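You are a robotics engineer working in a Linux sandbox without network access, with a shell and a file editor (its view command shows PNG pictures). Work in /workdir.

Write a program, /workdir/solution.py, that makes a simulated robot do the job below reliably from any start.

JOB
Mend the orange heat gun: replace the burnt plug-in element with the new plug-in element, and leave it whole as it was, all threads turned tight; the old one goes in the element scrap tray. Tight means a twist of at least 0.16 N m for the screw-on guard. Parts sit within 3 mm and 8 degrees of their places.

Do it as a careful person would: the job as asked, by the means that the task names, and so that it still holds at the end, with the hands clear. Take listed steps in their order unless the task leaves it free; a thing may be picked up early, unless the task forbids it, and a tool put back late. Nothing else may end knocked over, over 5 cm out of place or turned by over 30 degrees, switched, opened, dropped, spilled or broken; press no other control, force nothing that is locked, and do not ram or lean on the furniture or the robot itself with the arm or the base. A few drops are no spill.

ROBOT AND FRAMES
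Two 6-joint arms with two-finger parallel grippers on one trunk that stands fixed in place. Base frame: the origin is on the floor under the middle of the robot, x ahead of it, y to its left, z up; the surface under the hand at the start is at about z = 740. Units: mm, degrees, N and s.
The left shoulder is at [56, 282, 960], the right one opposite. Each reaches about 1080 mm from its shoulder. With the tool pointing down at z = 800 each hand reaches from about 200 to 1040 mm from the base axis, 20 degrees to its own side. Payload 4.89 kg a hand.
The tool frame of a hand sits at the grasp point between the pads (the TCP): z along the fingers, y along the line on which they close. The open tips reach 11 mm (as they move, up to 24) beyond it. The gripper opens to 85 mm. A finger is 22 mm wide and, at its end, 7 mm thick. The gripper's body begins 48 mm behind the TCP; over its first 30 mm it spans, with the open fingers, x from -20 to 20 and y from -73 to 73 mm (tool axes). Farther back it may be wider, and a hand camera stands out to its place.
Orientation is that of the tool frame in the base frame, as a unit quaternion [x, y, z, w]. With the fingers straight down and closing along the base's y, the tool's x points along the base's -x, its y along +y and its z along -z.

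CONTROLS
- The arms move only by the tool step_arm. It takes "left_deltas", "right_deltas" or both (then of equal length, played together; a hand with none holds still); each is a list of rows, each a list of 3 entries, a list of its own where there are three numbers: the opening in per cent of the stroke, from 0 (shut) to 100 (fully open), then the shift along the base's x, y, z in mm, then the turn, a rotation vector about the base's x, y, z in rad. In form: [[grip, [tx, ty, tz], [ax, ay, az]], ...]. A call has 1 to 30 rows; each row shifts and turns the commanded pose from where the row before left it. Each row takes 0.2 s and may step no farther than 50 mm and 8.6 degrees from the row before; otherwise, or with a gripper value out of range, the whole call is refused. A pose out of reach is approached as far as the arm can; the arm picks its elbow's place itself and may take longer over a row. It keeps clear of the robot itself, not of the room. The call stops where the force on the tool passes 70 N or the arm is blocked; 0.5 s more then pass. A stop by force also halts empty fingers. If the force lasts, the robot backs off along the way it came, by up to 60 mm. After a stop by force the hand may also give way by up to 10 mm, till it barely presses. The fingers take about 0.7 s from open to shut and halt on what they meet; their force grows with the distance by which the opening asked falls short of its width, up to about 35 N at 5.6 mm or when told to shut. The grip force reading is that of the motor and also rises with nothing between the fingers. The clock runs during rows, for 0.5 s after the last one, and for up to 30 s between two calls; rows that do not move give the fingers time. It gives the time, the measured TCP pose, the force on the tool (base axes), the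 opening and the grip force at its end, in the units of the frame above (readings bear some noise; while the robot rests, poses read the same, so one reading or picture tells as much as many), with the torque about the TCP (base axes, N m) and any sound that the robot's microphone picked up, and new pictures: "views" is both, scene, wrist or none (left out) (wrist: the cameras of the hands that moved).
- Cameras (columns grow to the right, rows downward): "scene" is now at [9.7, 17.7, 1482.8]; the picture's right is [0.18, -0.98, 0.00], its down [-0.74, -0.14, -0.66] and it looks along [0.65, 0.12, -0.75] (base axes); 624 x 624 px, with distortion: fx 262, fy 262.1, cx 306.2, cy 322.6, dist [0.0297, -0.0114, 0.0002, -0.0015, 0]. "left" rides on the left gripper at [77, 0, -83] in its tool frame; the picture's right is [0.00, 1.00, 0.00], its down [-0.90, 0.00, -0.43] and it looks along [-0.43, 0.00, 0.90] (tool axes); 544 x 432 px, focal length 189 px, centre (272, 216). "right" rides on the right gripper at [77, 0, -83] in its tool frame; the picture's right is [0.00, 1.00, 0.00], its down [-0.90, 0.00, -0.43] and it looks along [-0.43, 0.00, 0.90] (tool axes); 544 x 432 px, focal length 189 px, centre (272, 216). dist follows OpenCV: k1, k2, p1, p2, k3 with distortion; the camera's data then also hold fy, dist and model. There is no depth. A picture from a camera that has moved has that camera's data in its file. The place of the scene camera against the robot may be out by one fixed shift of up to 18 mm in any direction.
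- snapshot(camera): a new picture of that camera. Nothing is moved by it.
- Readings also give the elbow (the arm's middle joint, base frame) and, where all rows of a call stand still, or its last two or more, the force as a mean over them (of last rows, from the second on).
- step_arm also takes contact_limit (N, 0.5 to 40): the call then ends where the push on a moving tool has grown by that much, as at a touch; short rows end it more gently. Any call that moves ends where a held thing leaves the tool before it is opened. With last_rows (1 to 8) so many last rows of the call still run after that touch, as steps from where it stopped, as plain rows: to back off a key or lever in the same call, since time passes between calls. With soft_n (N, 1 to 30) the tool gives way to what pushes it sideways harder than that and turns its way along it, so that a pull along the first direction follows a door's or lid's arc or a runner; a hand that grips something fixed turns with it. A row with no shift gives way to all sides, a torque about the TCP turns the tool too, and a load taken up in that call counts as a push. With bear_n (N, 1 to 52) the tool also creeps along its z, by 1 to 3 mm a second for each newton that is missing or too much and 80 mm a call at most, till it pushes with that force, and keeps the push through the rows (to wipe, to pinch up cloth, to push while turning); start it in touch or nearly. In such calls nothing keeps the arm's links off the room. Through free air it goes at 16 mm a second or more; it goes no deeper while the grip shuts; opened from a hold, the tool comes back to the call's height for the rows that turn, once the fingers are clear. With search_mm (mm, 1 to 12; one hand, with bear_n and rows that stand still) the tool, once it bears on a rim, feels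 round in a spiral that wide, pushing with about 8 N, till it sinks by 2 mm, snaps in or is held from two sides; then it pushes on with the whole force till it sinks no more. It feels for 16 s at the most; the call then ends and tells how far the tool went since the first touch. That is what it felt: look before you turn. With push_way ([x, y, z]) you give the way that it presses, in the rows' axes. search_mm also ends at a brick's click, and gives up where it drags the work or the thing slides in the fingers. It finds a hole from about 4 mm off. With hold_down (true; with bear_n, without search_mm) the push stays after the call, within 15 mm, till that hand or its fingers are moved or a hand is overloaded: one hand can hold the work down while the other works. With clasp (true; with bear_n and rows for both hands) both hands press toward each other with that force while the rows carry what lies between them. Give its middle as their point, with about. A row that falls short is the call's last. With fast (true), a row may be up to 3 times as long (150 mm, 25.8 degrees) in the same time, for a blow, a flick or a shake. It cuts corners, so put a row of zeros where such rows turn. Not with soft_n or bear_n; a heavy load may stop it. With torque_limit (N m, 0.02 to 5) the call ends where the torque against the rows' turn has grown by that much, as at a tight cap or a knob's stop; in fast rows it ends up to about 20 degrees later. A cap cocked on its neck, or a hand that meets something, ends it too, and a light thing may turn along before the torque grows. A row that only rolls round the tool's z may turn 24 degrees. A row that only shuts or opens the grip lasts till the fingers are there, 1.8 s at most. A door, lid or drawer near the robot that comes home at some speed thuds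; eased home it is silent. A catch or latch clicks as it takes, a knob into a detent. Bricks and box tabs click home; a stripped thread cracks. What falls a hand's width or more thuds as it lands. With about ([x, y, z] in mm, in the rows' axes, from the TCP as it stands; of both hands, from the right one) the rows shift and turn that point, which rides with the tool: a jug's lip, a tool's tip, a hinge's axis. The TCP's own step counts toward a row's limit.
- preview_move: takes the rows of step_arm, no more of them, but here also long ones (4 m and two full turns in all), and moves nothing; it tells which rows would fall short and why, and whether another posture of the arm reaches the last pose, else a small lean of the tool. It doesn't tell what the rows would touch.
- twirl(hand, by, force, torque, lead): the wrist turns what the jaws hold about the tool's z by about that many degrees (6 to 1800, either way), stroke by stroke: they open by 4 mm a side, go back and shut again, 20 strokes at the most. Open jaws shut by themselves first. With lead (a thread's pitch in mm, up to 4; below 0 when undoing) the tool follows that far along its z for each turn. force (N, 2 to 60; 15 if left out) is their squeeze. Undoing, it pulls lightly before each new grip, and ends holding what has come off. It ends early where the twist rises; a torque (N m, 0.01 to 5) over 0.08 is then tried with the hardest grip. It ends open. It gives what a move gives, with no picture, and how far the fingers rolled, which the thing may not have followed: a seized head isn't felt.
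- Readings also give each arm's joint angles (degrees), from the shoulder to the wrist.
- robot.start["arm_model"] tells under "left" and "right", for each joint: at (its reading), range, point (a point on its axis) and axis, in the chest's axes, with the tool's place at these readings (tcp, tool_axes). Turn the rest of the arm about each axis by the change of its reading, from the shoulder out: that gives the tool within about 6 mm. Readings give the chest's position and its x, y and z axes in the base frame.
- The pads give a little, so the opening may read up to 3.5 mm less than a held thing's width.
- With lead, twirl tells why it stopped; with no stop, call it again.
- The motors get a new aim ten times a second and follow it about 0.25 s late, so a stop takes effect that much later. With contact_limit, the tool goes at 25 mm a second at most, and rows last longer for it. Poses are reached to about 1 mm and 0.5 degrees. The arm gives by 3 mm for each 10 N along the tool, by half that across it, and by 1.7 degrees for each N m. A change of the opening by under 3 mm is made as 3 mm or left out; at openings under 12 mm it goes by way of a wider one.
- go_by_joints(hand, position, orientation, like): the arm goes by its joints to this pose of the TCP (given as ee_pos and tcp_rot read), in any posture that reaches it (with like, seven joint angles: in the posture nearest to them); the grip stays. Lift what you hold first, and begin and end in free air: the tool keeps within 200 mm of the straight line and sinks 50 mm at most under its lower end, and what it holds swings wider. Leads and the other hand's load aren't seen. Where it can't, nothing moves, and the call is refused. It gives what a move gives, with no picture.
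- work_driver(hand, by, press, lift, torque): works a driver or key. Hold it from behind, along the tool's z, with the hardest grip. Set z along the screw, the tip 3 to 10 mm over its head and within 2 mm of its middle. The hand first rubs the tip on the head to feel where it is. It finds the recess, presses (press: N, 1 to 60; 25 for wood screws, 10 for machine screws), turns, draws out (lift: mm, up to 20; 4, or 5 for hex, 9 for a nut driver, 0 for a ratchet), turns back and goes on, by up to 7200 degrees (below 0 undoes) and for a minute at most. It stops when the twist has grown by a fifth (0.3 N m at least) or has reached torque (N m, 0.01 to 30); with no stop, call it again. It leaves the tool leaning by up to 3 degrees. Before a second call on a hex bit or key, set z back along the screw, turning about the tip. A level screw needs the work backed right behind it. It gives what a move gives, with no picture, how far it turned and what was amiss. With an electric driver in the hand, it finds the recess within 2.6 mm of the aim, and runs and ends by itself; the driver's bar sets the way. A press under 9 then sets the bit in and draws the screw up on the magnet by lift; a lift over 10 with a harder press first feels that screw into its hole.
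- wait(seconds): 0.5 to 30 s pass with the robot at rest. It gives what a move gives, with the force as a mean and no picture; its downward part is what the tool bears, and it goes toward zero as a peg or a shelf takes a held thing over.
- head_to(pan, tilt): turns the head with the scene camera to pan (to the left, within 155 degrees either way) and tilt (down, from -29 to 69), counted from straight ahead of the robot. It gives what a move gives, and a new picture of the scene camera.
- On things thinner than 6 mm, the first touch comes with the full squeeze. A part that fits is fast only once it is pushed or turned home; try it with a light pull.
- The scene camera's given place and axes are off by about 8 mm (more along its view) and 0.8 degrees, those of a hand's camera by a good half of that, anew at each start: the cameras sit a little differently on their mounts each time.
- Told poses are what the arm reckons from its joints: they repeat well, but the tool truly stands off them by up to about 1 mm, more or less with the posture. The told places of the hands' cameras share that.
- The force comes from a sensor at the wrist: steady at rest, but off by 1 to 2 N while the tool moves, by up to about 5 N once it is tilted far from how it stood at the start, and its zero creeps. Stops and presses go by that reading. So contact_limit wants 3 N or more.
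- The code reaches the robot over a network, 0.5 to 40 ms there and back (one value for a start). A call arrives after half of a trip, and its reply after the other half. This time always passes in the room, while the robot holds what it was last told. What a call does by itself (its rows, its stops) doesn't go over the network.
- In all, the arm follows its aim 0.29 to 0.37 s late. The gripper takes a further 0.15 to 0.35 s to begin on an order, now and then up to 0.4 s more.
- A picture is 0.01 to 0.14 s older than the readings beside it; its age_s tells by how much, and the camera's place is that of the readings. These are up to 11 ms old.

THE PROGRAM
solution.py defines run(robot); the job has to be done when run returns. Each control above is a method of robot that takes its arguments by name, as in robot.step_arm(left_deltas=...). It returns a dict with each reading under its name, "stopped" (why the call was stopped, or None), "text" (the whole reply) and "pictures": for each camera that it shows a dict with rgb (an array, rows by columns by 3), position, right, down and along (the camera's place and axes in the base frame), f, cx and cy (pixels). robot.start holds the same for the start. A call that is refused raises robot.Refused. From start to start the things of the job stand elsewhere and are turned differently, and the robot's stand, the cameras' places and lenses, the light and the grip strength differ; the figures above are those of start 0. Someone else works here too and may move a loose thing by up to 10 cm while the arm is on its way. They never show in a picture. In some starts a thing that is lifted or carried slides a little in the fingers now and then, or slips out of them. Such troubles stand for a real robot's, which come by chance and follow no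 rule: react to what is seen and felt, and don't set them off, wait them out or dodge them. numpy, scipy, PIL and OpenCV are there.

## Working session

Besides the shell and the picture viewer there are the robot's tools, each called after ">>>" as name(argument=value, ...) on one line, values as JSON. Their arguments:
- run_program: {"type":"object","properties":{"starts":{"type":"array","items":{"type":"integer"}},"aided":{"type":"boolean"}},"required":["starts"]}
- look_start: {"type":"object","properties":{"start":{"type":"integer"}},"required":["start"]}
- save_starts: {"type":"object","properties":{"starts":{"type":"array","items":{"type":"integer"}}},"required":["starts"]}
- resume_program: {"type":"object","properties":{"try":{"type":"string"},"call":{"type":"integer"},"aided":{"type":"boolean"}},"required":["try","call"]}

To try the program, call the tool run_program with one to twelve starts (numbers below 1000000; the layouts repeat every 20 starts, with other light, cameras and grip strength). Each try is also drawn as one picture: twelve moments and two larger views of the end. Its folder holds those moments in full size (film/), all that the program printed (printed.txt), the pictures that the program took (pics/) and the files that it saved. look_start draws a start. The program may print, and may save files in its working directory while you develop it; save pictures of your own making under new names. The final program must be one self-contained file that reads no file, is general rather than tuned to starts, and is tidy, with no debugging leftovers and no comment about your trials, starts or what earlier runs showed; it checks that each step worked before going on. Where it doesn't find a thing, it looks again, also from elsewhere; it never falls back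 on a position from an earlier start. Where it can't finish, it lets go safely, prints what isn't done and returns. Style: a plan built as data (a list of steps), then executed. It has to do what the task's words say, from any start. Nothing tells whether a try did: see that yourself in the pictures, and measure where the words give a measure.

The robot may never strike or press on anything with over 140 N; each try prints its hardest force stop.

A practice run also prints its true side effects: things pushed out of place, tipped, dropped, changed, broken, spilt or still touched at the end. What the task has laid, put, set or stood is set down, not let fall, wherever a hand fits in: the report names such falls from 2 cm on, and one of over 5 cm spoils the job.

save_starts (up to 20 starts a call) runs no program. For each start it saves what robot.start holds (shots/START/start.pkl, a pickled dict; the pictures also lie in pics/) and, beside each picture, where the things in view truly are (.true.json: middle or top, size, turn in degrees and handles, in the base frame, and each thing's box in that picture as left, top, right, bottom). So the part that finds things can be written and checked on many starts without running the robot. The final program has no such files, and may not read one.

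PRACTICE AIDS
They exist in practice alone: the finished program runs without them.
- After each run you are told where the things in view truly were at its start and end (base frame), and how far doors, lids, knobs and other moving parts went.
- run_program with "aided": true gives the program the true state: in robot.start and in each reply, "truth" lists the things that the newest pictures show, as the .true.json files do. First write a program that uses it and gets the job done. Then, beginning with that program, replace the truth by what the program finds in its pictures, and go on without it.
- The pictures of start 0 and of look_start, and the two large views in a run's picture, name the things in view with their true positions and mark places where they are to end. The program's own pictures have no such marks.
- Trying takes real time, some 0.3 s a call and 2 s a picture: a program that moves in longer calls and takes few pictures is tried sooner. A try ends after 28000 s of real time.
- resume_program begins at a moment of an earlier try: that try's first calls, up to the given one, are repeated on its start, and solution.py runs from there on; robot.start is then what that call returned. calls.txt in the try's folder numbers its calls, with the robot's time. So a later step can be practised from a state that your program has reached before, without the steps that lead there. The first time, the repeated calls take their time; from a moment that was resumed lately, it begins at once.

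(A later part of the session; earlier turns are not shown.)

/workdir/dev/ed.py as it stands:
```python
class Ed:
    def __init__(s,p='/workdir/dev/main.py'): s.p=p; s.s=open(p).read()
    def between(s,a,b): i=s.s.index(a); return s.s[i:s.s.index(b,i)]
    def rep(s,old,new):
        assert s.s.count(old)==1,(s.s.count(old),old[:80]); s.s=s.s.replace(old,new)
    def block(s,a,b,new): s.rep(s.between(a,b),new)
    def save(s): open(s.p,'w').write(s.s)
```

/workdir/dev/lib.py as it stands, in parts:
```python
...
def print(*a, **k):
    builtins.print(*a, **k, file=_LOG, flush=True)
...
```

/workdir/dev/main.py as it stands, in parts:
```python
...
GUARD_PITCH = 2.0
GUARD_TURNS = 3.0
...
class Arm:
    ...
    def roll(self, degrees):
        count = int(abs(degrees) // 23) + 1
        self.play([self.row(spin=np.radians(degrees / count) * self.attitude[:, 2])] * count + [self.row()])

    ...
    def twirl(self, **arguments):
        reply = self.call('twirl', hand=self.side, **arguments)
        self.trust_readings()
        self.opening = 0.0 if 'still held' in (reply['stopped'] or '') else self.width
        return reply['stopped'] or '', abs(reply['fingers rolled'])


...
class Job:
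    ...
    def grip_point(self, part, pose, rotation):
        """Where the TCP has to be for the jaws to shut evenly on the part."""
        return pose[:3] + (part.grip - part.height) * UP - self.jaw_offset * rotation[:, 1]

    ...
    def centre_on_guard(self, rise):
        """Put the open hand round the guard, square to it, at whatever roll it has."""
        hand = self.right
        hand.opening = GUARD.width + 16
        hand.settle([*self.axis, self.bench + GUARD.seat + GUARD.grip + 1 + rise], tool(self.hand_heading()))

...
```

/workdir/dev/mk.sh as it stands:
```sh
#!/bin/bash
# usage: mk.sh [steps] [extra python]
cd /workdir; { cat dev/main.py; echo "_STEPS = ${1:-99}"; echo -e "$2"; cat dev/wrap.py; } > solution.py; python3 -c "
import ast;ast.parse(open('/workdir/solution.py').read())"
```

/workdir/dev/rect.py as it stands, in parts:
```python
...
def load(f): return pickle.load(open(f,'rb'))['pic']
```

```bash
cd /workdir; awk '/===== put the tube/,/===== screw/' runs/035_start2/log.txt | cut -c1-210 | grep -v snapshot | head -150
```

```text
===== put the tube and its sleeve back
  #227 [381] r step_ p=[603.0 121.0 1000.9] h=-82.3 z=[0.2 -0.2] j7=-62.8 f=[1.2 -0.2 0.1] w=85.1 e=[0.6 -0.2 -0.3][-0.2 -0.2 0.2] 
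< sight cap -> [602.11 120.99 963.17 -82.54 0. ] support 1.00
  #229 [383] r step_ p=[602.8 121.2 1001.1] h=97.4 z=[-0.1 0.1] j7=117.4 f=[-0.2 -0.3 -0.8] w=85.1 e=[0.3 0.1 -0.0][0.1 0.1 -0.1] 
< sight cap -> [602.45 121.11 963.17 -82.54 0. ] support 1.00
  #231 [386] r step_ p=[602.7 121.2 1001.2] h=-82.5 z=[0.2 -0.1] j7=-62.6 f=[0.4 -0.1 -1.2] w=85.1 e=[0.2 0.1 0.1][-0.0 -0.2 0.0] 
< measure_on_gun cap -> [602.22 121.02 963.11 -82.54 0. ] 
> pick_up outlet tube
< grip_heading outlet tube -> -82.54 T[tube [370, -160, 789] top 838 yaw -90 tilt 0]
  #233 [387] r step_ p=[602.5 121.1 1062.0] h=-82.5 z=[0.2 -0.1] j7=-62.6 f=[0.6 -0.5 -0.7] w=60.4 e=[-0.0 -0.0 -0.2][-0.0 -0.2 0.0] 
  #235 [390] r step_ p=[371.6 -159.4 1061.5] h=-82.5 z=[0.2 -0.1] j7=-76.8 f=[0.5 -0.1 -0.3] w=60.4 e=[0.0 -0.1 -0.7][-0.1 -0.2 0.1] 
  #236 [392] r step_ p=[371.7 -159.1 876.9] h=-82.5 z=[0.2 -0.1] j7=-76.7 f=[0.6 0.1 -0.1] w=60.4 e=[0.1 0.2 -0.3][-0.1 -0.2 0.1] 
< sight rim -> [ 371.75 -159.28 839.17 -82.54 0. ] support 1.00
< locate outlet tube -> [ 371.75 -159.28 839.17 -82.54 0. ] T[tube [370, -160, 789] top 838 yaw -90 tilt 0]
< grip_heading outlet tube -> -82.54 T[tube [370, -160, 789] top 838 yaw -90 tilt 0]
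> grasp outlet tube [ 371.75 -159.28 839.17 -82.54 0. ] -82.54
  #238 [393] r step_ p=[370.5 -159.5 865.1] h=-82.5 z=[0.2 -0.1] j7=-76.7 f=[0.4 0.2 0.4] w=60.4 e=[-0.3 -0.1 -0.1][-0.1 -0.2 0.1] 
< sight rim -> [ 371.41 -159.17 839.17 -82.54 0. ] support 1.00
  #240 [396] r step_* p=[370.9 -159.0 814.5] h=-82.5 z=[0.2 -0.1] j7=-76.7 f=[0.2 -0.7 0.3] w=60.4 e=[0.1 0.4 0.3][-0.1 -0.2 0.1] 
  #241 [397] r step_ p=[371.0 -159.0 814.7] h=-82.5 z=[0.2 -0.1] j7=-76.7 f=[0.2 -0.6 0.1] w=60.4 e=[0.2 0.4 0.5][-0.1 -0.2 0.1] 
  #242 [399] r step_ p=[371.0 -159.0 814.8] h=-82.5 z=[0.2 -0.1] j7=-76.7 f=[0.3 -0.8 0.3] w=35.6 e=[0.2 0.3 0.5][-0.0 -0.2 0.1] 
< fit_in_hand view -> [ 371.81 -158.9 838.97 -82.46 -0.2 ] T[tube [371, -160, 789] top 838 yaw -90 tilt 0] expected [ 371.91 -159.26 839.17 -82.46 -0.1 ] bias 0.00 support 0.98
< grasp outlet tube -> True T[tube [371, -160, 789] top 838 yaw -90 tilt 0]
  #244 [400] r step_ p=[370.6 -159.3 854.9] h=-82.5 z=[-0.2 -0.1] j7=-76.8 f=[0.3 -0.2 -0.9] w=35.6 e=[-0.2 0.0 0.1][-0.1 0.3 0.1] 
< pick_up outlet tube -> None T[tube [370, -160, 829] top 878 yaw -90 tilt 0]
> lower_onto outlet tube [602.22 121.02 981.17 -82.54 0. ]
  #246 [402] r step_ p=[370.4 -159.3 1062.5] h=-82.5 z=[-0.1 -0.1] j7=-76.8 f=[0.2 -0.1 -0.5] w=35.6 e=[-0.4 0.0 0.3][-0.0 0.1 0.0] 
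  #248 [405] r step_ p=[602.2 120.9 1061.5] h=-82.5 z=[-0.2 -0.0] j7=-62.6 f=[-0.4 -0.5 -0.8] w=35.3 e=[0.9 -0.4 -0.7][-0.0 0.2 0.1] 
  #249 [406] r step_ p=[602.2 120.8 1055.1] h=-82.5 z=[-0.2 -0.0] j7=-62.6 f=[0.0 -0.3 -0.8] w=35.3 e=[0.9 -0.5 0.3][-0.0 0.2 0.1] 
< fit_in_hand view -> [ 603.83 121.75 1078.36 -82.46 -2.16] T[tube [602, 120, 1021] top 1070 yaw -93 tilt 0] expected [ 603.23 120.51 1079.46 -82.46 0.01] bias [-0.05 0.36 -0.2 0. -0.11] support 0.27
< check_hold -> False T[tube [602, 120, 1021] top 1070 yaw -93 tilt 0] expected [ 603.23 120.51 1079.46 -82.46 0.01] bias [-0.05 0.36 -0.2 0. -0.11]
< lower_onto outlet tube -> False T[tube [602, 120, 1021] top 1070 yaw -93 tilt 0]
< free_spot outlet tube -> [ 371.54 -159.45 839.17 -82.54 0. ] T[tube [602, 120, 1021] top 1070 yaw -93 tilt 0]
> set_down [ 371.54 -159.45 839.17 -82.54 0. ]
  #252 [408] r step_ p=[602.1 120.8 1062.5] h=-82.5 z=[-0.2 -0.0] j7=-62.6 f=[0.4 -0.5 -1.1] w=35.3 e=[0.6 -0.4 0.3][-0.0 0.1 0.1] 
  #254 [411] r step_ p=[371.0 -159.4 1062.2] h=-82.5 z=[-0.1 -0.1] j7=-76.8 f=[1.1 0.3 -0.8] w=35.3 e=[0.4 -0.2 0.0][-0.1 0.1 0.1] 
  #255 [413] r step_ p=[370.5 -159.4 865.5] h=-82.5 z=[0.1 -0.1] j7=-76.7 f=[-0.1 -0.3 -0.7] w=35.3 e=[-0.1 -0.2 0.7][-0.1 -0.1 0.1] 
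  #256 [415] r step_* p=[370.9 -159.2 823.0] h=-82.5 z=[0.1 -0.1] j7=-76.7 f=[0.6 -0.1 0.1] w=35.3 ## stopped in row 2 (right hand): TOUCH
  #257 [417] r step_ p=[370.8 -159.2 823.0] h=-82.5 z=[0.1 -0.1] j7=-76.7 f=[0.4 0.0 -0.2] w=58.4 e=[-0.1 0.0 0.0][-0.0 -0.0 0.0] 
  #258 [418] r step_ p=[370.4 -159.4 886.0] h=-82.5 z=[0.1 -0.1] j7=-76.7 f=[0.0 0.2 -0.7] w=58.4 e=[-0.5 -0.2 0.0][-0.0 -0.0 0.0] 
< sight rim -> [ 371.78 -159.26 839.17 -82.54 0. ] support 1.00
< set_down [ 371.54 -159.45 839.17 -82.54 0. ] -> True
  #261 [420] r step_ p=[370.9 -159.7 1062.4] h=-82.5 z=[0.2 -0.1] j7=-76.7 f=[0.6 -0.6 -0.8] w=85.1 e=[0.1 -0.4 0.2][0.0 -0.2 0.0] 
  #263 [424] r step_ p=[601.1 120.9 1062.5] h=-82.5 z=[0.1 -0.1] j7=-62.5 f=[0.2 0.4 -0.2] w=85.1 e=[-1.1 -0.1 0.3][-0.1 -0.1 0.1] 
  #264 [425] r step_ p=[601.9 121.2 1001.2] h=-82.5 z=[0.1 -0.1] j7=-62.5 f=[0.6 -0.8 0.0] w=85.1 e=[-0.3 0.2 0.0][-0.1 -0.1 0.1] 
< sight cap -> [602.24 121.1 963.17 -82.54 0. ] support 1.00
  #266 [428] r step_ p=[601.8 121.3 1001.5] h=97.0 z=[0.0 0.0] j7=117.9 f=[0.6 0.2 0.0] w=85.1 e=[-0.3 0.2 0.3][0.0 0.0 -0.5] 
< sight cap -> [602. 121.29 963.17 -82.54 0. ] support 1.00
  #268 [430] r step_ p=[601.6 121.2 1001.5] h=-82.7 z=[0.2 0.1] j7=-62.4 f=[0.3 0.0 -0.2] w=85.1 e=[-0.5 0.1 0.3][0.1 -0.2 -0.2] 
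< measure_on_gun cap -> [602.11 121.2 963. -82.54 0. ] 
> pick_up outlet tube
< grip_heading outlet tube -> -82.54 T[tube [370, -160, 789] top 838 yaw -94 tilt 0]
  #270 [431] r step_ p=[601.4 121.3 1062.9] h=-82.8 z=[-0.1 0.1] j7=-62.4 f=[0.4 0.5 -0.5] w=60.4 e=[-0.7 0.2 0.7][0.1 0.1 -0.3] 
  #272 [434] r step_ p=[371.6 -159.4 1062.4] h=-82.8 z=[-0.2 0.2] j7=-76.7 f=[0.6 -0.3 -0.7] w=60.4 e=[-0.2 -0.1 0.2][0.2 0.2 -0.2] 
  #273 [436] r step_ p=[371.7 -159.0 877.7] h=-82.8 z=[-0.1 0.1] j7=-76.6 f=[0.6 -0.6 0.2] w=60.4 e=[-0.1 0.3 0.5][0.1 0.1 -0.2] 
< sight rim -> [ 371.87 -159.26 839.17 -82.54 0. ] support 1.00
< locate outlet tube -> [ 371.87 -159.26 839.17 -82.54 0. ] T[tube [370, -160, 789] top 838 yaw -94 tilt 0]
< grip_heading outlet tube -> -82.54 T[tube [370, -160, 789] top 838 yaw -94 tilt 0]
> grasp outlet tube [ 371.87 -159.26 839.17 -82.54 0. ] -82.54
  #275 [438] r step_ p=[370.7 -160.2 865.9] h=-82.8 z=[-0.1 0.1] j7=-76.7 f=[0.3 -0.5 -0.2] w=60.4 e=[-0.3 -0.8 0.7][0.1 0.1 -0.2] 
  #276 [439] r step_ p=[371.8 -159.2 865.2] h=-82.8 z=[-0.1 0.1] j7=-76.6 f=[0.8 -0.1 -0.3] w=60.4 e=[0.8 0.2 0.0][0.1 0.1 -0.2] 
  #277 [440] r step_ p=[371.8 -159.3 865.2] h=-82.8 z=[-0.1 0.1] j7=-76.6 f=[1.0 -0.3 -0.1] w=60.4 e=[0.8 0.1 0.0][0.1 0.1 -0.2] 
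< sight rim -> [ 371.64 -159.13 839.17 -82.54 0. ] support 1.00
  #279 [442] r step_* p=[371.1 -159.3 813.9] h=-82.8 z=[-0.2 0.1] j7=-76.6 f=[-0.1 -0.3 0.7] w=60.4 e=[0.1 0.1 -0.3][0.1 0.2 -0.2] 
  #280 [444] r step_ p=[371.2 -159.3 814.1] h=-82.8 z=[-0.1 0.1] j7=-76.6 f=[0.0 -0.3 0.2] w=60.4 e=[0.2 0.1 -0.1][0.1 0.1 -0.2] 
  #281 [446] r step_ p=[371.2 -159.3 814.1] h=-82.7 z=[-0.1 0.1] j7=-76.7 f=[0.1 0.0 -0.2] w=35.3 e=[0.2 0.1 -0.1][0.1 0.1 -0.1] 
< fit_in_hand view -> [ 371.93 -158.74 838.91 -82.71 0.01] T[tube [371, -160, 789] top 838 yaw -94 tilt 0] expected [ 372.14 -159.22 839.17 -82.71 0.09] bias 0.00 support 0.98
< grasp outlet tube -> True T[tube [371, -160, 789] top 838 yaw -94 tilt 0]
  #283 [447] r step_ p=[370.6 -159.2 854.1] h=-82.7 z=[-0.1 0.1] j7=-76.7 f=[0.1 -0.1 -1.0] w=35.3 e=[-0.4 0.2 0.0][0.1 0.1 -0.1] 
< pick_up outlet tube -> None T[tube [370, -160, 829] top 878 yaw -94 tilt 0]
> lower_onto outlet tube [602.11 121.2 981.17 -82.54 0. ]
  #285 [449] r step_ p=[370.5 -159.5 1062.3] h=-82.7 z=[-0.1 0.1] j7=-76.7 f=[0.9 0.4 -1.3] w=35.3 e=[-0.4 -0.2 0.1][0.0 0.0 -0.1] 
  #287 [452] r step_ p=[600.8 121.3 1061.7] h=-82.1 z=[0.2 -0.1] j7=-62.9 f=[-0.6 -1.0 -1.6] w=35.3 e=[-0.4 0.2 -0.5][-0.1 -0.2 0.4] 
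  #288 [453] r step_ p=[600.8 121.1 1054.7] h=-82.1 z=[0.2 -0.1] j7=-62.9 f=[0.6 -0.9 -0.8] w=35.3 e=[-0.4 0.0 0.6][-0.1 -0.2 0.4] 
< fit_in_hand view -> [ 601.19 121.54 1079.13 -82.13 -0.09] T[tube [601, 120, 1029] top 1078 yaw -93 tilt 0] expected [ 601.56 121.25 1079.77 -82.13 -0.1 ] bias [-0.18 0.48 -0.26 0. -0.07] support 0.95
< check_hold -> True T[tube [601, 120, 1029] top 1078 yaw -93 tilt 0] expected [ 601.56 121.25 1079.77 -82.13 -0.1 ] bias [-0.18 0.48 -0.26 0. -0.07]
  #290 [454] r step_ p=[600.7 121.2 1043.7] h=-82.1 z=[0.2 -0.1] j7=-62.9 f=[0.0 -0.6 -1.2] w=35.3 e=[-0.4 0.1 0.5][-0.0 -0.2 0.3] 
  #291 [456] r step_ p=[600.8 121.3 1043.6] h=-82.7 z=[-0.3 -0.2] j7=-62.4 f=[0.6 -0.7 -0.6] w=35.3 e=[-0.4 0.2 0.2][-0.2 0.3 -0.2] 
  #292 [460] r step_* p=[600.9 121.4 963.1] h=-82.7 z=[-0.2 -0.2] j7=-62.4 f=[0.1 -0.6 1.3] w=35.3 ## stopped in row 3 (right hand): TOUCH
  #293 [461] r step_* p=[600.7 121.2 963.0] h=-82.7 z=[0.0 -0.0] j7=-62.4 f=[0.4 -0.2 0.0] w=35.3 ## stopped in row 1 (right hand): TOUCH
  #294 [462] r step_ p=[600.8 121.2 967.5] h=-82.7 z=[0.0 -0.0] j7=-62.4 f=[1.0 0.2 -1.3] w=35.3 e=[0.1 0.0 -0.5][-0.0 -0.0 0.0] 
  #295 [463] r step_ p=[601.6 122.2 967.4] h=-82.7 z=[-0.1 -0.1] j7=-62.4 f=[0.3 -1.1 -1.4] w=35.3 e=[0.4 -0.2 -0.5][-0.1 0.1 -0.2] 
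  #296 [464] r step_* p=[601.3 122.0 962.6] h=-82.7 z=[0.0 -0.0] j7=-62.4 f=[-0.4 -0.5 -0.5] w=35.3 ## stopped in row 1 (right hand): TOUCH
  #297 [465] r step_* p=[601.2 121.9 962.5] h=-82.5 z=[0.1 0.1] j7=-62.5 f=[0.2 -0.4 -0.2] w=35.3 ## stopped in row 1 (right hand): TOUCH
  #298 [466] r step_ p=[601.1 121.8 967.2] h=-82.6 z=[0.1 0.1] j7=-62.5 f=[0.4 -0.9 -1.5] w=35.3 e=[-0.1 -0.1 -0.3][0.0 0.0 -0.2] 
  #299 [467] r step_ p=[601.3 120.3 967.3] h=-82.5 z=[0.1 0.2] j7=-62.7 f=[-0.1 1.6 -1.4] w=35.3 e=[0.1 0.5 -0.1][0.2 -0.1 0.1] 
  #300 [469] r step_* p=[601.5 120.8 962.5] h=-82.6 z=[0.1 0.2] j7=-62.6 f=[0.5 -0.6 0.2] w=35.3 ## stopped in row 1 (right hand): TOUCH
  #301 [470] r step_* p=[601.5 120.7 962.5] h=-82.5 z=[0.1 0.2] j7=-62.6 f=[0.6 -0.6 0.2] w=35.3 ## stopped in row 1 (right hand): TOUCH
  #302 [471] r step_ p=[601.4 120.0 967.5] h=-82.5 z=[-0.0 0.5] j7=-62.8 f=[-0.6 1.5 -1.3] w=35.3 e=[-0.1 -0.7 0.0][0.2 0.1 0.0] 
  #303 [472] r step_ p=[602.0 120.9 967.2] h=-82.5 z=[-0.2 -0.1] j7=-62.6 f=[-1.5 1.4 -0.3] w=35.3 e=[-0.5 -0.2 -0.3][-0.1 0.2 0.1] 
  #304 [473] r step_* p=[602.5 121.3 962.7] h=-82.5 z=[-0.2 -0.1] j7=-62.6 f=[-0.5 -0.3 -0.1] w=35.3 ## stopped in row 1 (right hand): TOUCH
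  #305 [474] r step_* p=[602.2 121.2 962.6] h=-82.5 z=[-0.2 -0.1] j7=-62.6 f=[-0.1 0.6 0.9] w=35.3 ## stopped in row 1 (right hand): TOUCH
  #306 [475] r step_ p=[603.0 121.2 967.2] h=-82.5 z=[-0.4 -0.1] j7=-62.7 f=[-0.7 -0.3 -1.1] w=35.3 e=[0.8 0.0 -0.4][-0.0 0.2 -0.0] 
  #307 [476] r step_ p=[601.0 120.8 967.2] h=-82.5 z=[0.2 -0.1] j7=-62.5 f=[0.2 -0.3 -0.9] w=35.3 e=[1.1 -0.3 -0.3][-0.1 -0.2 -0.0] 
  #308 [477] r step_ p=[600.2 120.7 967.1] h=-82.5 z=[0.3 -0.1] j7=-62.5 f=[1.0 -0.2 -0.6] w=35.3 e=[0.3 -0.4 -0.4][-0.1 -0.3 0.1] 
  #309 [478] r step_* p=[600.5 121.0 962.3] h=-82.5 z=[0.2 -0.1] j7=-62.5 f=[0.8 -0.3 1.3] w=35.3 ## stopped in row 1 (right hand): TOUCH
  #310 [480] r step_* p=[600.3 120.9 962.3] h=-82.5 z=[0.3 -0.1] j7=-62.5 f=[0.3 -1.0 1.2] w=35.3 ## stopped in row 1 (right hand): TOUCH
  #311 [481] r step_ p=[600.2 121.2 967.3] h=-82.5 z=[0.3 -0.1] j7=-62.5 f=[0.4 -0.4 -0.4] w=35.3 e=[-0.1 0.3 0.0][-0.0 -0.0 0.0] 
< lower_onto outlet tube -> False T[tube [600, 120, 936] top 985 yaw -94 tilt 0]
< free_spot outlet tube -> [ 371.54 -159.45 839.17 -82.54 0. ] T[tube [600, 120, 936] top 985 yaw -94 tilt 0]
> set_down [ 371.54 -159.45 839.17 -82.54 0. ]
  #313 [482] r step_ p=[600.0 120.8 1062.1] h=-82.5 z=[0.3 -0.1] j7=-62.5 f=[0.0 -0.4 -1.1] w=35.3 e=[-0.3 -0.2 -0.1][-0.0 -0.0 0.0] 
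  #315 [485] r step_ p=[369.4 -159.8 1061.6] h=-82.5 z=[-0.2 -0.0] j7=-76.8 f=[0.5 -0.5 -1.0] w=35.3 e=[-1.3 -0.2 -0.6][-0.0 0.2 0.1] 
  #316 [487] r step_ p=[370.3 -159.9 863.9] h=-82.5 z=[-0.2 0.1] j7=-76.9 f=[0.9 -0.2 -0.5] w=35.3 e=[-0.4 -0.3 -0.2][0.1 0.2 0.1] 
  #317 [490] r step_* p=[370.5 -160.0 820.2] h=-82.5 z=[-0.2 0.1] j7=-76.9 f=[0.8 -0.3 -0.1] w=35.3 ## stopped in row 2 (right hand): TOUCH
  #318 [492] r step_ p=[370.5 -160.0 820.1] h=-82.5 z=[-0.2 0.1] j7=-76.9 f=[0.5 -0.3 0.0] w=58.4 e=[0.0 0.0 -0.1][0.0 -0.0 -0.0] 
  #319 [493] r step_ p=[370.0 -160.1 883.2] h=-82.5 z=[-0.2 0.1] j7=-76.9 f=[0.3 -0.5 -1.0] w=58.4 e=[-0.5 -0.1 0.1][0.0 -0.0 -0.0] 
< sight rim -> [ 371.33 -159.9 839.17 -82.54 0. ] support 1.00
< set_down [ 371.54 -159.45 839.17 -82.54 0. ] -> True
  #322 [495] r step_ p=[371.0 -159.9 1062.1] h=-83.0 z=[-0.1 0.1] j7=-76.4 f=[0.6 -0.8 -0.9] w=85.1 e=[0.6 0.1 -0.1][0.0 -0.2 -0.6] 
  #324 [498] r step_ p=[602.1 121.8 1061.3] h=-82.5 z=[0.2 -0.3] j7=-62.5 f=[0.5 -1.0 -0.6] w=85.1 e=[-0.0 0.6 -0.9][-0.3 -0.2 0.1] 
  #325 [499] r step_ p=[602.3 121.8 1000.9] h=-82.5 z=[0.2 -0.3] j7=-62.5 f=[0.0 -0.7 -0.8] w=85.1 e=[0.2 0.6 -0.3][-0.3 -0.2 0.1] 
< sight cap -> [601.58 121.38 963.17 -82.54 0. ] support 1.00
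  #327 [502] r step_ p=[602.3 121.5 1001.2] h=97.4 z=[-0.0 0.2] j7=117.5 f=[-0.3 -0.5 -0.3] w=85.1 e=[0.1 0.1 0.1][0.2 0.1 -0.1] 
< sight cap -> [602.07 121.32 963.17 -82.54 0. ] support 1.00
  #329 [504] r step_ p=[602.4 121.6 1000.7] h=-82.6 z=[0.1 -0.2] j7=-62.5 f=[0.3 -0.4 -0.4] w=85.1 e=[0.2 0.2 -0.4][-0.2 -0.1 -0.1] 
< measure_on_gun cap -> [601.82 121.33 963.24 -82.54 0. ] 
> pick_up outlet tube
< grip_heading outlet tube -> -82.54 T[tube [370, -161, 789] top 838 yaw -94 tilt 0]
  #331 [506] r step_ p=[602.4 121.7 1062.3] h=-82.6 z=[0.1 -0.2] j7=-62.4 f=[0.2 -0.7 -0.8] w=60.4 e=[0.2 0.3 0.1][-0.2 -0.1 -0.1] 
  #333 [509] r step_ p=[371.3 -160.2 1061.8] h=-82.6 z=[0.2 -0.2] j7=-76.7 f=[0.5 0.0 0.1] w=60.4 e=[-0.0 -0.3 -0.4][-0.2 -0.2 -0.1] 
  #334 [511] r step_ p=[371.5 -159.8 877.3] h=-82.6 z=[-0.3 0.2] j7=-76.9 f=[-0.2 -0.6 -0.2] w=60.4 e=[0.2 0.1 0.1][0.2 0.3 -0.1] 
< sight rim -> [ 371.31 -160.05 839.17 -82.54 0. ] support 1.00
< locate outlet tube -> [ 371.31 -160.05 839.17 -82.54 0. ] T[tube [370, -161, 789] top 838 yaw -94 tilt 0]
< grip_heading outlet tube -> -82.54 T[tube [370, -161, 789] top 838 yaw -94 tilt 0]
> grasp outlet tube [ 371.31 -160.05 839.17 -82.54 0. ] -82.54
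  #336 [512] r step_ p=[370.4 -160.9 865.6] h=-82.6 z=[-0.3 0.2] j7=-77.0 f=[1.2 -0.5 -0.8] w=60.4 e=[-0.0 -0.7 0.4][0.2 0.3 -0.1] 
  #337 [513] r step_ p=[370.2 -159.7 864.7] h=-82.6 z=[-0.3 0.2] j7=-76.9 f=[0.5 -0.3 0.0] w=60.4 e=[-0.2 0.5 -0.5][0.2 0.3 -0.1] 
< sight rim -> [ 371.21 -160.04 839.17 -82.54 0. ] support 1.00
  #339 [516] r step_* p=[370.9 -160.3 814.6] h=-82.6 z=[0.3 -0.2] j7=-76.6 f=[0.2 -0.8 0.0] w=60.4 e=[0.5 -0.1 0.4][-0.2 -0.3 -0.1] 
  #340 [517] r step_ p=[371.0 -160.3 814.8] h=-82.6 z=[0.3 -0.2] j7=-76.6 f=[0.4 -1.1 -0.3] w=60.4 e=[0.6 -0.1 0.6][-0.2 -0.3 -0.1] 
  #341 [518] r step_ p=[371.0 -160.3 814.8] h=-82.6 z=[0.3 -0.2] j7=-76.6 f=[0.4 -1.1 0.3] w=35.3 e=[0.4 -0.1 0.5][-0.2 -0.2 -0.1] 
< fit_in_hand view -> [ 371.87 -159.33 839.1 -82.62 0.19] T[tube [370, -161, 789] top 838 yaw -94 tilt 0] expected [ 371.75 -159.99 839.17 -82.62 -0.26] bias 0.00 support 0.97
< grasp outlet tube -> True T[tube [370, -161, 789] top 838 yaw -94 tilt 0]
  #343 [520] r step_ p=[370.6 -160.3 855.0] h=-82.6 z=[0.3 -0.2] j7=-76.6 f=[0.3 -0.6 -1.2] w=35.3 e=[0.0 -0.1 0.2][-0.2 -0.2 -0.1] 
< pick_up outlet tube -> None T[tube [370, -161, 829] top 878 yaw -94 tilt 0]
> lower_onto outlet tube [601.82 121.33 981.17 -82.54 0. ]
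  #345 [522] r step_ p=[370.6 -160.6 1062.3] h=-82.6 z=[0.0 -0.2] j7=-76.7 f=[0.5 -0.4 -1.6] w=35.3 e=[0.0 -0.4 0.1][-0.1 0.1 -0.0] 
  #347 [525] r step_ p=[600.7 121.4 1062.0] h=-82.6 z=[0.0 -0.2] j7=-62.4 f=[0.4 -1.7 -0.7] w=35.3 e=[-0.2 0.3 -0.2][-0.2 -0.0 -0.1] 
  #348 [526] r step_ p=[600.7 121.6 1055.2] h=-82.6 z=[0.0 -0.2] j7=-62.4 f=[0.4 -0.5 -0.8] w=35.3 e=[-0.2 0.5 0.4][-0.2 -0.0 -0.1] 
< fit_in_hand view -> [ 601.77 122.36 1079.48 -82.62 0.06] T[tube [600, 121, 1029] top 1078 yaw -94 tilt 0] expected [ 601.59 121.89 1079.57 -82.62 -0.16] bias [ 0.09 0.66 -0.07 0. 0.45] support 0.98
< check_hold -> True T[tube [600, 121, 1029] top 1078 yaw -94 tilt 0] expected [ 601.59 121.89 1079.57 -82.62 -0.16] bias [ 0.09 0.66 -0.07 0. 0.45]
  #350 [527] r step_ p=[600.8 121.5 1043.7] h=-82.6 z=[0.0 -0.2] j7=-62.4 f=[-0.2 -0.6 -1.6] w=35.3 e=[-0.1 0.3 -0.2][-0.1 -0.0 -0.1] 
  #351 [528] r step_ p=[600.8 121.5 1043.8] h=-82.6 z=[0.0 -0.2] j7=-62.4 f=[0.0 -0.6 -1.1] w=35.3 e=[-0.1 0.4 -0.1][-0.2 -0.0 -0.1] 
  #352 [533] r step_* p=[601.1 121.1 957.0] h=-82.6 z=[-0.0 0.2] j7=-62.5 f=[-0.7 -0.9 0.9] w=35.3 ## stopped in row 3 (right hand): TOUCH
< lower_onto outlet tube -> True T[tube [601, 121, 931] top 980 yaw -94 tilt 0]
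  #353 [534] r step_ p=[601.1 121.1 956.9] h=-82.6 z=[-0.0 0.3] j7=-62.5 f=[-0.2 -0.6 0.1] w=58.4 e=[0.0 0.0 -0.1][0.2 0.0 -0.0] 
  #354 [535] r step_ p=[600.7 121.0 1020.1] h=-82.6 z=[-0.0 0.3] j7=-62.5 f=[0.5 -1.1 -1.0] w=58.4 e=[-0.4 -0.1 0.2][0.2 0.0 -0.0] 
  #356 [537] r step_ p=[601.6 121.1 1019.1] h=-82.6 z=[-0.0 0.2] j7=-62.5 f=[0.4 -0.9 0.0] w=85.1 e=[-0.2 -0.2 -0.1][0.2 0.0 -0.1] 
< sight rim -> [601.96 121.83 981.17 -82.54 0. ] support 1.00
```

```bash
cd /workdir; awk '/===== unscrew/,/===== lift/' runs/035_start18/log.txt | cut -c1-330 | grep -v snapshot | tail -n +14 | head -90
```

```text
  #97 [160] r step_ p=[653.6 119.0 936.7] h=-38.5 z=[0.1 -0.0] j7=-108.8 f=[0.6 -0.1 -0.1] w=67.8 e=[0.1 -0.1 0.1][-0.0 -0.1 -0.0] 
  #98 [209] r twirl p=[652.2 119.2 940.2] h=-173.9 z=[-0.1 -0.5] j7=26.6 f=[0.3 0.1 0.0] w=64.6 ## fingers rolled: -405.0 | strokes: 4
  #99 [211] r step_ p=[653.5 119.2 936.9] h=-173.9 z=[-0.0 0.1] j7=26.5 f=[0.5 -0.2 -0.1] w=67.8 e=[0.0 0.1 0.3][0.1 0.0 -0.0] 
  #100 [235] r twirl p=[651.1 118.9 943.5] h=6.1 z=[-0.1 -0.0] j7=-153.4 f=[0.7 0.2 -0.7] w=51.5 ## fingers rolled: -360.0 | strokes: 3 | stopped: it has come off its thread and is still held
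  #101 [236] r step_* p=[652.2 118.8 938.4] h=6.1 z=[-0.1 -0.1] j7=-153.5 f=[-0.2 0.1 0.3] w=51.5 ## stopped in row 1 (right hand): TOUCH
  #102 [238] r step_ p=[653.1 119.1 938.4] h=6.2 z=[-0.1 -0.1] j7=-153.5 f=[0.7 -0.1 0.0] w=67.8 e=[0.9 0.3 0.0][0.0 0.0 0.1] 
  #103 [241] r step_ p=[652.8 119.1 939.4] h=-82.6 z=[-0.0 0.2] j7=-64.7 f=[0.6 -0.3 -0.3] w=67.8 e=[0.4 0.1 -0.2][0.2 0.0 0.2] 
  #104 [243] r step_ p=[652.4 119.2 939.7] h=-82.5 z=[-0.2 0.1] j7=-64.8 f=[-0.6 -0.4 -0.3] w=51.2 e=[-0.1 0.2 0.2][0.0 0.2 0.3] 
  #105 [248] r step_* p=[652.4 119.4 1031.5] h=-82.6 z=[-0.1 0.1] j7=-64.8 f=[0.6 -0.1 -0.8] w=21.8 ## stopped in row 4 (right hand): the held thing left the tool; the commanded pose is now the measured one
> find_dropped guard
  #106 [250] r step_ p=[652.4 119.4 1031.3] h=-82.6 z=[-0.1 0.1] j7=-64.8 f=[0.6 -0.1 -0.7] w=85.1 e=[0.0 0.0 -0.2][-0.0 -0.0 -0.0] 
  #111 [251] r step_ p=[652.4 119.4 1061.5] h=-82.6 z=[-0.1 0.1] j7=-64.8 f=[0.7 -0.8 -0.6] w=85.1 e=[0.0 0.0 -0.1][-0.0 -0.0 -0.0] 
  #113 [252] r step_ p=[653.5 119.6 1061.4] h=-82.6 z=[-0.1 0.1] j7=-64.8 f=[0.4 -0.3 -0.3] w=85.1 e=[0.0 0.5 -0.2][0.1 0.1 0.2] 
< is_on_gun guard -> True T[guard [651, 120, 905] top 933 yaw 5 tilt 0]
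< find_dropped guard -> None T[guard [651, 120, 905] top 933 yaw 5 tilt 0]
  #116 [253] r step_ p=[653.3 118.9 1018.9] h=-82.6 z=[-0.2 0.1] j7=-64.9 f=[0.4 0.0 -0.2] w=85.1 e=[-0.2 -0.2 0.3][0.1 0.2 0.2] 
< sight rim -> [652.57 119.55 980.55 -82.84 0. ] support 1.00
  #118 [256] r step_ p=[653.1 119.0 1018.4] h=97.2 z=[0.0 0.0] j7=115.4 f=[0.6 -0.5 -0.4] w=85.1 e=[-0.3 -0.1 -0.2][-0.0 -0.1 0.0] 
< sight rim -> [652.91 119.12 980.55 -82.84 0. ] support 1.00
  #120 [258] r step_ p=[653.6 118.8 1018.3] h=-83.1 z=[-0.1 0.2] j7=-64.4 f=[0.2 0.4 -0.7] w=85.1 e=[0.2 -0.3 -0.3][0.2 0.0 -0.3] 
< measure_on_gun rim -> [652.72 119.36 980.89 -82.84 0. ] T[tube [651, 120, 931] top 980 yaw -89 tilt 0]
  #121 [260] r step_ p=[652.7 119.0 964.5] h=-83.1 z=[-0.1 0.1] j7=-64.2 f=[0.4 0.1 0.0] w=85.1 e=[-0.0 -0.4 -0.1][0.1 0.1 -0.3] 
  #122 [262] r step_* p=[652.3 119.0 936.5] h=-83.1 z=[-0.1 0.1] j7=-64.2 f=[0.6 -0.5 0.1] w=85.1 e=[-0.4 -0.4 -0.1][0.1 0.1 -0.2] 
  #123 [263] r step_ p=[652.3 119.0 936.5] h=-83.1 z=[-0.1 0.1] j7=-64.2 f=[0.5 -0.3 0.2] w=67.8 e=[-0.4 -0.4 -0.1][0.1 0.1 -0.0] 
  #124 [306] r twirl p=[651.2 119.5 943.4] h=-41.5 z=[-0.2 0.3] j7=-105.9 f=[0.3 0.1 -0.7] w=51.8 ## fingers rolled: -405.0 | strokes: 4 | stopped: it has come off its thread and is still held
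  #125 [307] r step_* p=[651.5 119.5 938.1] h=-41.5 z=[-0.2 0.3] j7=-105.9 f=[-0.6 -0.1 -0.2] w=51.8 ## stopped in row 1 (right hand): TOUCH
  #126 [308] r step_ p=[652.3 119.5 938.3] h=-41.5 z=[-0.2 0.3] j7=-105.9 f=[0.3 0.2 -0.3] w=67.8 e=[0.8 0.0 0.2][0.0 0.0 0.0] 
  #127 [310] r step_ p=[652.1 119.4 939.0] h=-82.9 z=[-0.2 -0.0] j7=-64.4 f=[0.7 0.2 0.1] w=67.8 e=[0.4 0.2 -0.6][-0.0 0.2 -0.0] 
  #128 [312] r step_ p=[651.6 119.4 939.3] h=-82.9 z=[-0.2 -0.0] j7=-64.4 f=[0.0 -0.2 0.1] w=51.8 e=[-0.2 0.1 -0.1][-0.0 0.1 -0.0] 
  #129 [318] r step_* p=[652.0 119.6 1049.1] h=-82.9 z=[-0.2 -0.0] j7=-64.4 f=[0.4 0.0 -0.9] w=51.8 e=[0.2 0.3 0.5][-0.0 0.1 -0.0] 
< free_spot guard -> [431.76 -55.8 795.55 -82.84 0. ] T[guard [651, 120, 1015] top 1043 yaw 142 tilt 0]
> set_down [431.76 -55.8 795.55 -82.84 0. ]
  #131 [319] r step_ p=[652.1 119.7 1061.4] h=-82.9 z=[-0.2 -0.0] j7=-64.4 f=[0.4 0.2 -0.9] w=51.8 e=[0.3 0.4 -0.2][-0.0 0.1 -0.0] 
  #133 [321] r step_ p=[431.1 -56.2 1061.8] h=-82.9 z=[-0.2 -0.0] j7=-67.6 f=[0.4 0.4 -0.7] w=51.8 e=[0.4 -0.4 0.2][-0.0 0.2 -0.0] 
  #134 [323] r step_ p=[430.7 -55.9 852.7] h=-82.9 z=[-0.2 -0.0] j7=-67.6 f=[0.6 0.3 -0.4] w=51.8 e=[0.0 -0.1 0.4][-0.0 0.2 -0.0] 
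  #135 [326] r step_* p=[430.9 -56.1 801.4] h=-82.9 z=[0.2 -0.1] j7=-67.5 f=[0.8 0.4 1.0] w=51.8 ## stopped in row 2 (right hand): TOUCH
  #136 [328] r step_ p=[430.9 -56.1 801.4] h=-82.9 z=[0.2 -0.1] j7=-67.5 f=[0.6 0.3 0.0] w=73.9 e=[0.0 0.0 0.0][0.0 0.0 -0.0] 
  #137 [329] r step_ p=[430.6 -56.5 831.7] h=-82.9 z=[0.2 -0.1] j7=-67.5 f=[0.2 -0.1 -0.5] w=73.9 e=[-0.3 -0.4 0.3][0.0 0.0 -0.0] 
< sight bore -> [432.07 -55.88 795.55 -82.84 0. ] support 1.00
< set_down [431.76 -55.8 795.55 -82.84 0. ] -> True
===== lift the tube and its sleeve off
```

```bash
cd /workdir; grep -n "" runs/035_start2/calls.txt | sed -n 288,296p | cut -c1-200; python3 - <<'EOF'
import pickle,glob
for n in (243,250,259,282,289,320,342,349,355):
    try: d=pickle.load(open(f'/workdir/runs/035_start2/v{n:03d}.pkl','rb'))
    except Exception as e: print(n,'-'); continue
    print(n,[(o['name'][:14],o['centre'],o['foot_top_z'],o['yaw'],o['tilt']) for o in d['truth'] if 'centre' in o and any(k in o['name'] for k in('tube','sleeve','new p','body'))])
EOF
```

```text
288:288 453.4 s step_arm
289:289 453.4 s snapshot
290:290 454.5 s step_arm
291:291 455.5 s step_arm
292:292 459.8 s step_arm
293:293 460.9 s step_arm
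294:294 461.9 s step_arm
295:295 463.0 s step_arm
296:296 464.2 s step_arm
243 [('flanged outlet', [371.0, -160.0, 789.0], [740.0, 838.0], -90.0, 0), ('mica sleeve', [370.0, -160.0, 760.0], [743.0, 778.0], -90.0, 0), ('new plug-in el', [601.0, 120.0, 917.0], [872.0, 962.0], -90.0, 0), ('stripped gun b', [601.0, 185.0, 815.0], [748.0, 882.0], -90.0, 0)]
250 [('flanged outlet', [602.0, 120.0, 1021.0], [972.0, 1070.0], -93.0, 0), ('mica sleeve', [602.0, 120.0, 992.0], [975.0, 1010.0], -94.0, 0), ('new plug-in el', [601.0, 120.0, 917.0], [872.0, 962.0], -90.0, 0), ('stripped gun b', [601.0, 185.0, 815.0], [748.0, 882.0], -90.0, 0)]
259 [('flanged outlet', [370.0, -160.0, 789.0], [740.0, 838.0], -94.0, 0), ('mica sleeve', [370.0, -160.0, 760.0], [743.0, 778.0], -94.0, 0), ('new plug-in el', [601.0, 120.0, 917.0], [872.0, 962.0], -90.0, 0), ('stripped gun b', [601.0, 185.0, 815.0], [748.0, 882.0], -90.0, 0)]
282 [('flanged outlet', [371.0, -160.0, 789.0], [740.0, 838.0], -94.0, 0), ('mica sleeve', [370.0, -160.0, 761.0], [743.0, 778.0], -94.0, 0), ('new plug-in el', [601.0, 120.0, 917.0], [872.0, 962.0], -90.0, 0), ('stripped gun b', [601.0, 185.0, 815.0], [748.0, 882.0], -90.0, 0)]
289 [('flanged outlet', [601.0, 120.0, 1029.0], [980.0, 1078.0], -93.0, 0), ('mica sleeve', [601.0, 120.0, 1001.0], [983.0, 1018.0], -93.0, 0), ('new plug-in el', [601.0, 120.0, 917.0], [872.0, 962.0], -90.0, 0), ('stripped gun b', [601.0, 185.0, 815.0], [748.0, 882.0], -90.0, 0)]
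320 [('flanged outlet', [370.0, -161.0, 789.0], [740.0, 838.0], -94.0, 0), ('mica sleeve', [369.0, -161.0, 760.0], [743.0, 778.0], -94.0, 0), ('new plug-in el', [601.0, 120.0, 917.0], [872.0, 962.0], -90.0, 0), ('stripped gun b', [601.0, 185.0, 815.0], [748.0, 882.0], -90.0, 0)]
342 [('flanged outlet', [370.0, -161.0, 789.0], [740.0, 838.0], -94.0, 0), ('mica sleeve', [370.0, -161.0, 761.0], [743.0, 778.0], -94.0, 0), ('new plug-in el', [600.0, 120.0, 917.0], [872.0, 962.0], -90.0, 0), ('stripped gun b', [600.0, 185.0, 815.0], [748.0, 882.0], -90.0, 0)]
349 [('flanged outlet', [600.0, 121.0, 1029.0], [980.0, 1078.0], -94.0, 0), ('mica sleeve', [601.0, 121.0, 1001.0], [983.0, 1018.0], -94.0, 0), ('new plug-in el', [600.0, 120.0, 917.0], [872.0, 962.0], -90.0, 0), ('stripped gun b', [600.0, 185.0, 815.0], [748.0, 882.0], -90.0, 0)]
355 -
```

```bash
cd /workdir; python3 - <<'EOF'
import glob,re,collections
st=collections.defaultdict(list)
for f in sorted(glob.glob('runs/0[23]*/log.txt')):
    cur=None
    for l in open(f):
        if l.startswith('> lower_onto'): cur=l.split()[2]; n=0
        elif cur and 'step_*' in l: n+=1
        elif cur and l.startswith('< lower_onto'):
            st[cur].append((n,'True' in l,f.split('/')[1])); cur=None
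for k,v in st.items(): print(k,len(v),collections.Counter((n,ok) for n,ok,_ in v),[r for n,ok,r in v if n>2])
EOF
```

```text
new 32 Counter({(1, True): 27, (0, False): 3, (2, True): 2}) []
outlet 32 Counter({(1, True): 27, (0, False): 4, (10, False): 1}) ['035_start2']
guard 28 Counter({(1, True): 25, (2, False): 1, (1, False): 1, (0, False): 1}) []
nozzle 25 Counter({(1, True): 23, (0, False): 1, (1, False): 1}) []
```

```bash
cd /workdir; python3 - <<'EOF'
import glob,re
for f in sorted(glob.glob('runs/0[23]*/log.txt')):
    t=open(f).read()
    if '===== push the nozzle' not in t: continue
    u=t[t.index('===== unscrew'):t.index('===== lift')]; s=t[t.index('===== screw'):t.index('===== push the nozzle')]
    r=[float(x) for x in re.findall(r'fingers rolled: (-?[\d.]+)',u)]
    y=re.findall(r'free_spot guard.*yaw (-?\d+)',u); y2=re.findall(r'lower_onto guard -> True.*yaw (-?\d+)',s)
    r2=[float(x) for x in re.findall(r'fingers rolled: (-?[\d.]+)',s)]
    fin=re.findall(r'FINAL.*guard \[[^\]]*\] top (\d+) yaw (-?\d+)',t)
    print(f.split('/')[1],r,sum(r)+1080,y[:1],y2,r2,round(sum(r2)),fin)
EOF
```

```text
023_start16 [-405.0, -405.0, -360.0] -90.0 [] [] [405.0, 405.0, 249.0] 1059 [('927', '-20')]
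024_start1 [-405.0, -405.0, -360.0] -90.0 ['-3'] ['-4'] [405.0, 405.0, 250.0] 1060 [('927', '-2')]
024_start16 [-405.0, -405.0, -360.0] -90.0 ['-1'] ['-2'] [405.0, 405.0, 263.0] 1073 [('927', '-4')]
026_start11 [-405.0, -405.0, -360.0] -90.0 ['0'] ['-1'] [405.0, 405.0, 247.0] 1057 [('927', '2')]
026_start13 [-405.0, -405.0, -360.0] -90.0 ['-1'] ['-3'] [405.0, 405.0, 246.0] 1056 [('927', '-17')]
026_start14 [-405.0, -405.0, -350.0] -80.0 ['-10'] ['-10'] [405.0, 405.0, 257.0] 1067 [('927', '-23')]
026_start5 [-405.0, -405.0, -360.0] -90.0 ['-1'] ['-2'] [405.0, 405.0, 249.0] 1059 [('927', '0')]
027_start13 [-405.0, -405.0, -360.0] -90.0 ['-1'] ['-2'] [405.0, 405.0, 252.0] 1062 [('927', '0')]
027_start17 [-405.0, -405.0, -350.0] -80.0 ['-10'] ['-9'] [405.0, 405.0, 261.0] 1071 [('927', '-11')]
027_start18 [-405.0, -405.0, -360.0] -90.0 ['-2'] ['-2'] [405.0, 405.0, 257.0] 1067 [('927', '-3')]
027_start2 [-405.0, -405.0, -360.0] -90.0 ['-1'] ['-2'] [405.0, 405.0, 246.0] 1056 [('927', '1')]
027_start4 [-405.0, -405.0, -360.0] -90.0 ['-1'] ['-1'] [405.0, 405.0, 256.0] 1066 [('927', '-3')]
029_start20 [-405.0, -405.0, -360.0] -90.0 [] [] [405.0, 405.0, 242.0] 1052 []
029_start21 [-405.0, -405.0, -360.0] -90.0 [] [] [405.0, 405.0, 248.0] 1058 []
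029_start23 [-405.0, -405.0, -360.0] -90.0 [] [] [405.0, 405.0, 255.0] 1065 []
029_start27 [-405.0, -405.0, -360.0] -90.0 [] [] [405.0, 405.0, 257.0] 1067 []
029_start35 [-405.0, -405.0, -350.0] -80.0 [] [] [405.0, 405.0, 257.0] 1067 []
033_start10 [-405.0, -405.0, -350.0] -80.0 ['-10'] ['-9'] [405.0, 405.0, 255.0] 1065 [('927', '-41')]
034_start0 [-405.0, -405.0, -360.0] -90.0 ['-1'] ['-23'] [405.0, 405.0, 248.0] 1058 [('927', '-23')]
035_start15 [-405.0, -405.0, -350.0] -80.0 ['-11'] ['-7'] [405.0, 405.0, 255.0] 1065 [('927', '-7')]
035_start16 [-405.0, -405.0, -360.0] -90.0 ['-1'] ['-1'] [405.0, 405.0, 254.0] 1064 [('927', '0')]
035_start18 [-405.0, -405.0, -360.0, -405.0] -495.0 ['142'] ['137'] [405.0, 405.0, 258.0] 1068 [('927', '134')]
035_start2 [-405.0, -405.0, -360.0] -90.0 ['-1'] ['-2'] [405.0, 405.0, 251.0] 1061 [('927', '-3')]
035_start26 [-405.0, -405.0, -360.0] -90.0 ['0'] ['-4'] [405.0, 405.0, 249.0] 1059 [('927', '-5')]
035_start7 [-405.0, -405.0, -350.0] -80.0 ['-9'] ['-8'] [405.0, 405.0, 256.0] 1066 [('927', '-8')]
```

```bash
cd /workdir; cat > /tmp/e2.py <<'EOF'
import sys; sys.path.insert(0,'/workdir/dev')
from ed import Ed
e=Ed()
e.rep('''        """Undo the guard, let it rest on its thread and take it with the hand's working lean."""
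''','''        """Undo the guard, let it rest on its thread turned as it was, and take it with the hand's working lean."""
''')
e.rep("""        target = self.grip_point(part, resting, rotation)
        for _ in range(8):
            self.centre_on_guard(0)
            why, _ = hand.twirl(by=-405, force=30, lead=-GUARD_PITCH)
            if 'come off' not in why:
                continue
""","""        target, turned = self.grip_point(part, resting, rotation), 0.0
        for _ in range(8):
            self.centre_on_guard(0)
            why, rolled = hand.twirl(by=-405, force=30, lead=-GUARD_PITCH)
            turned += rolled
            if 'come off' not in why:
                continue
            hand.roll(np.clip(turned - 360 * GUARD_TURNS, 0, 120))
""")
e.save()
EOF
python3 /tmp/e2.py; dev/mk.sh
```

```text
(no output)
```

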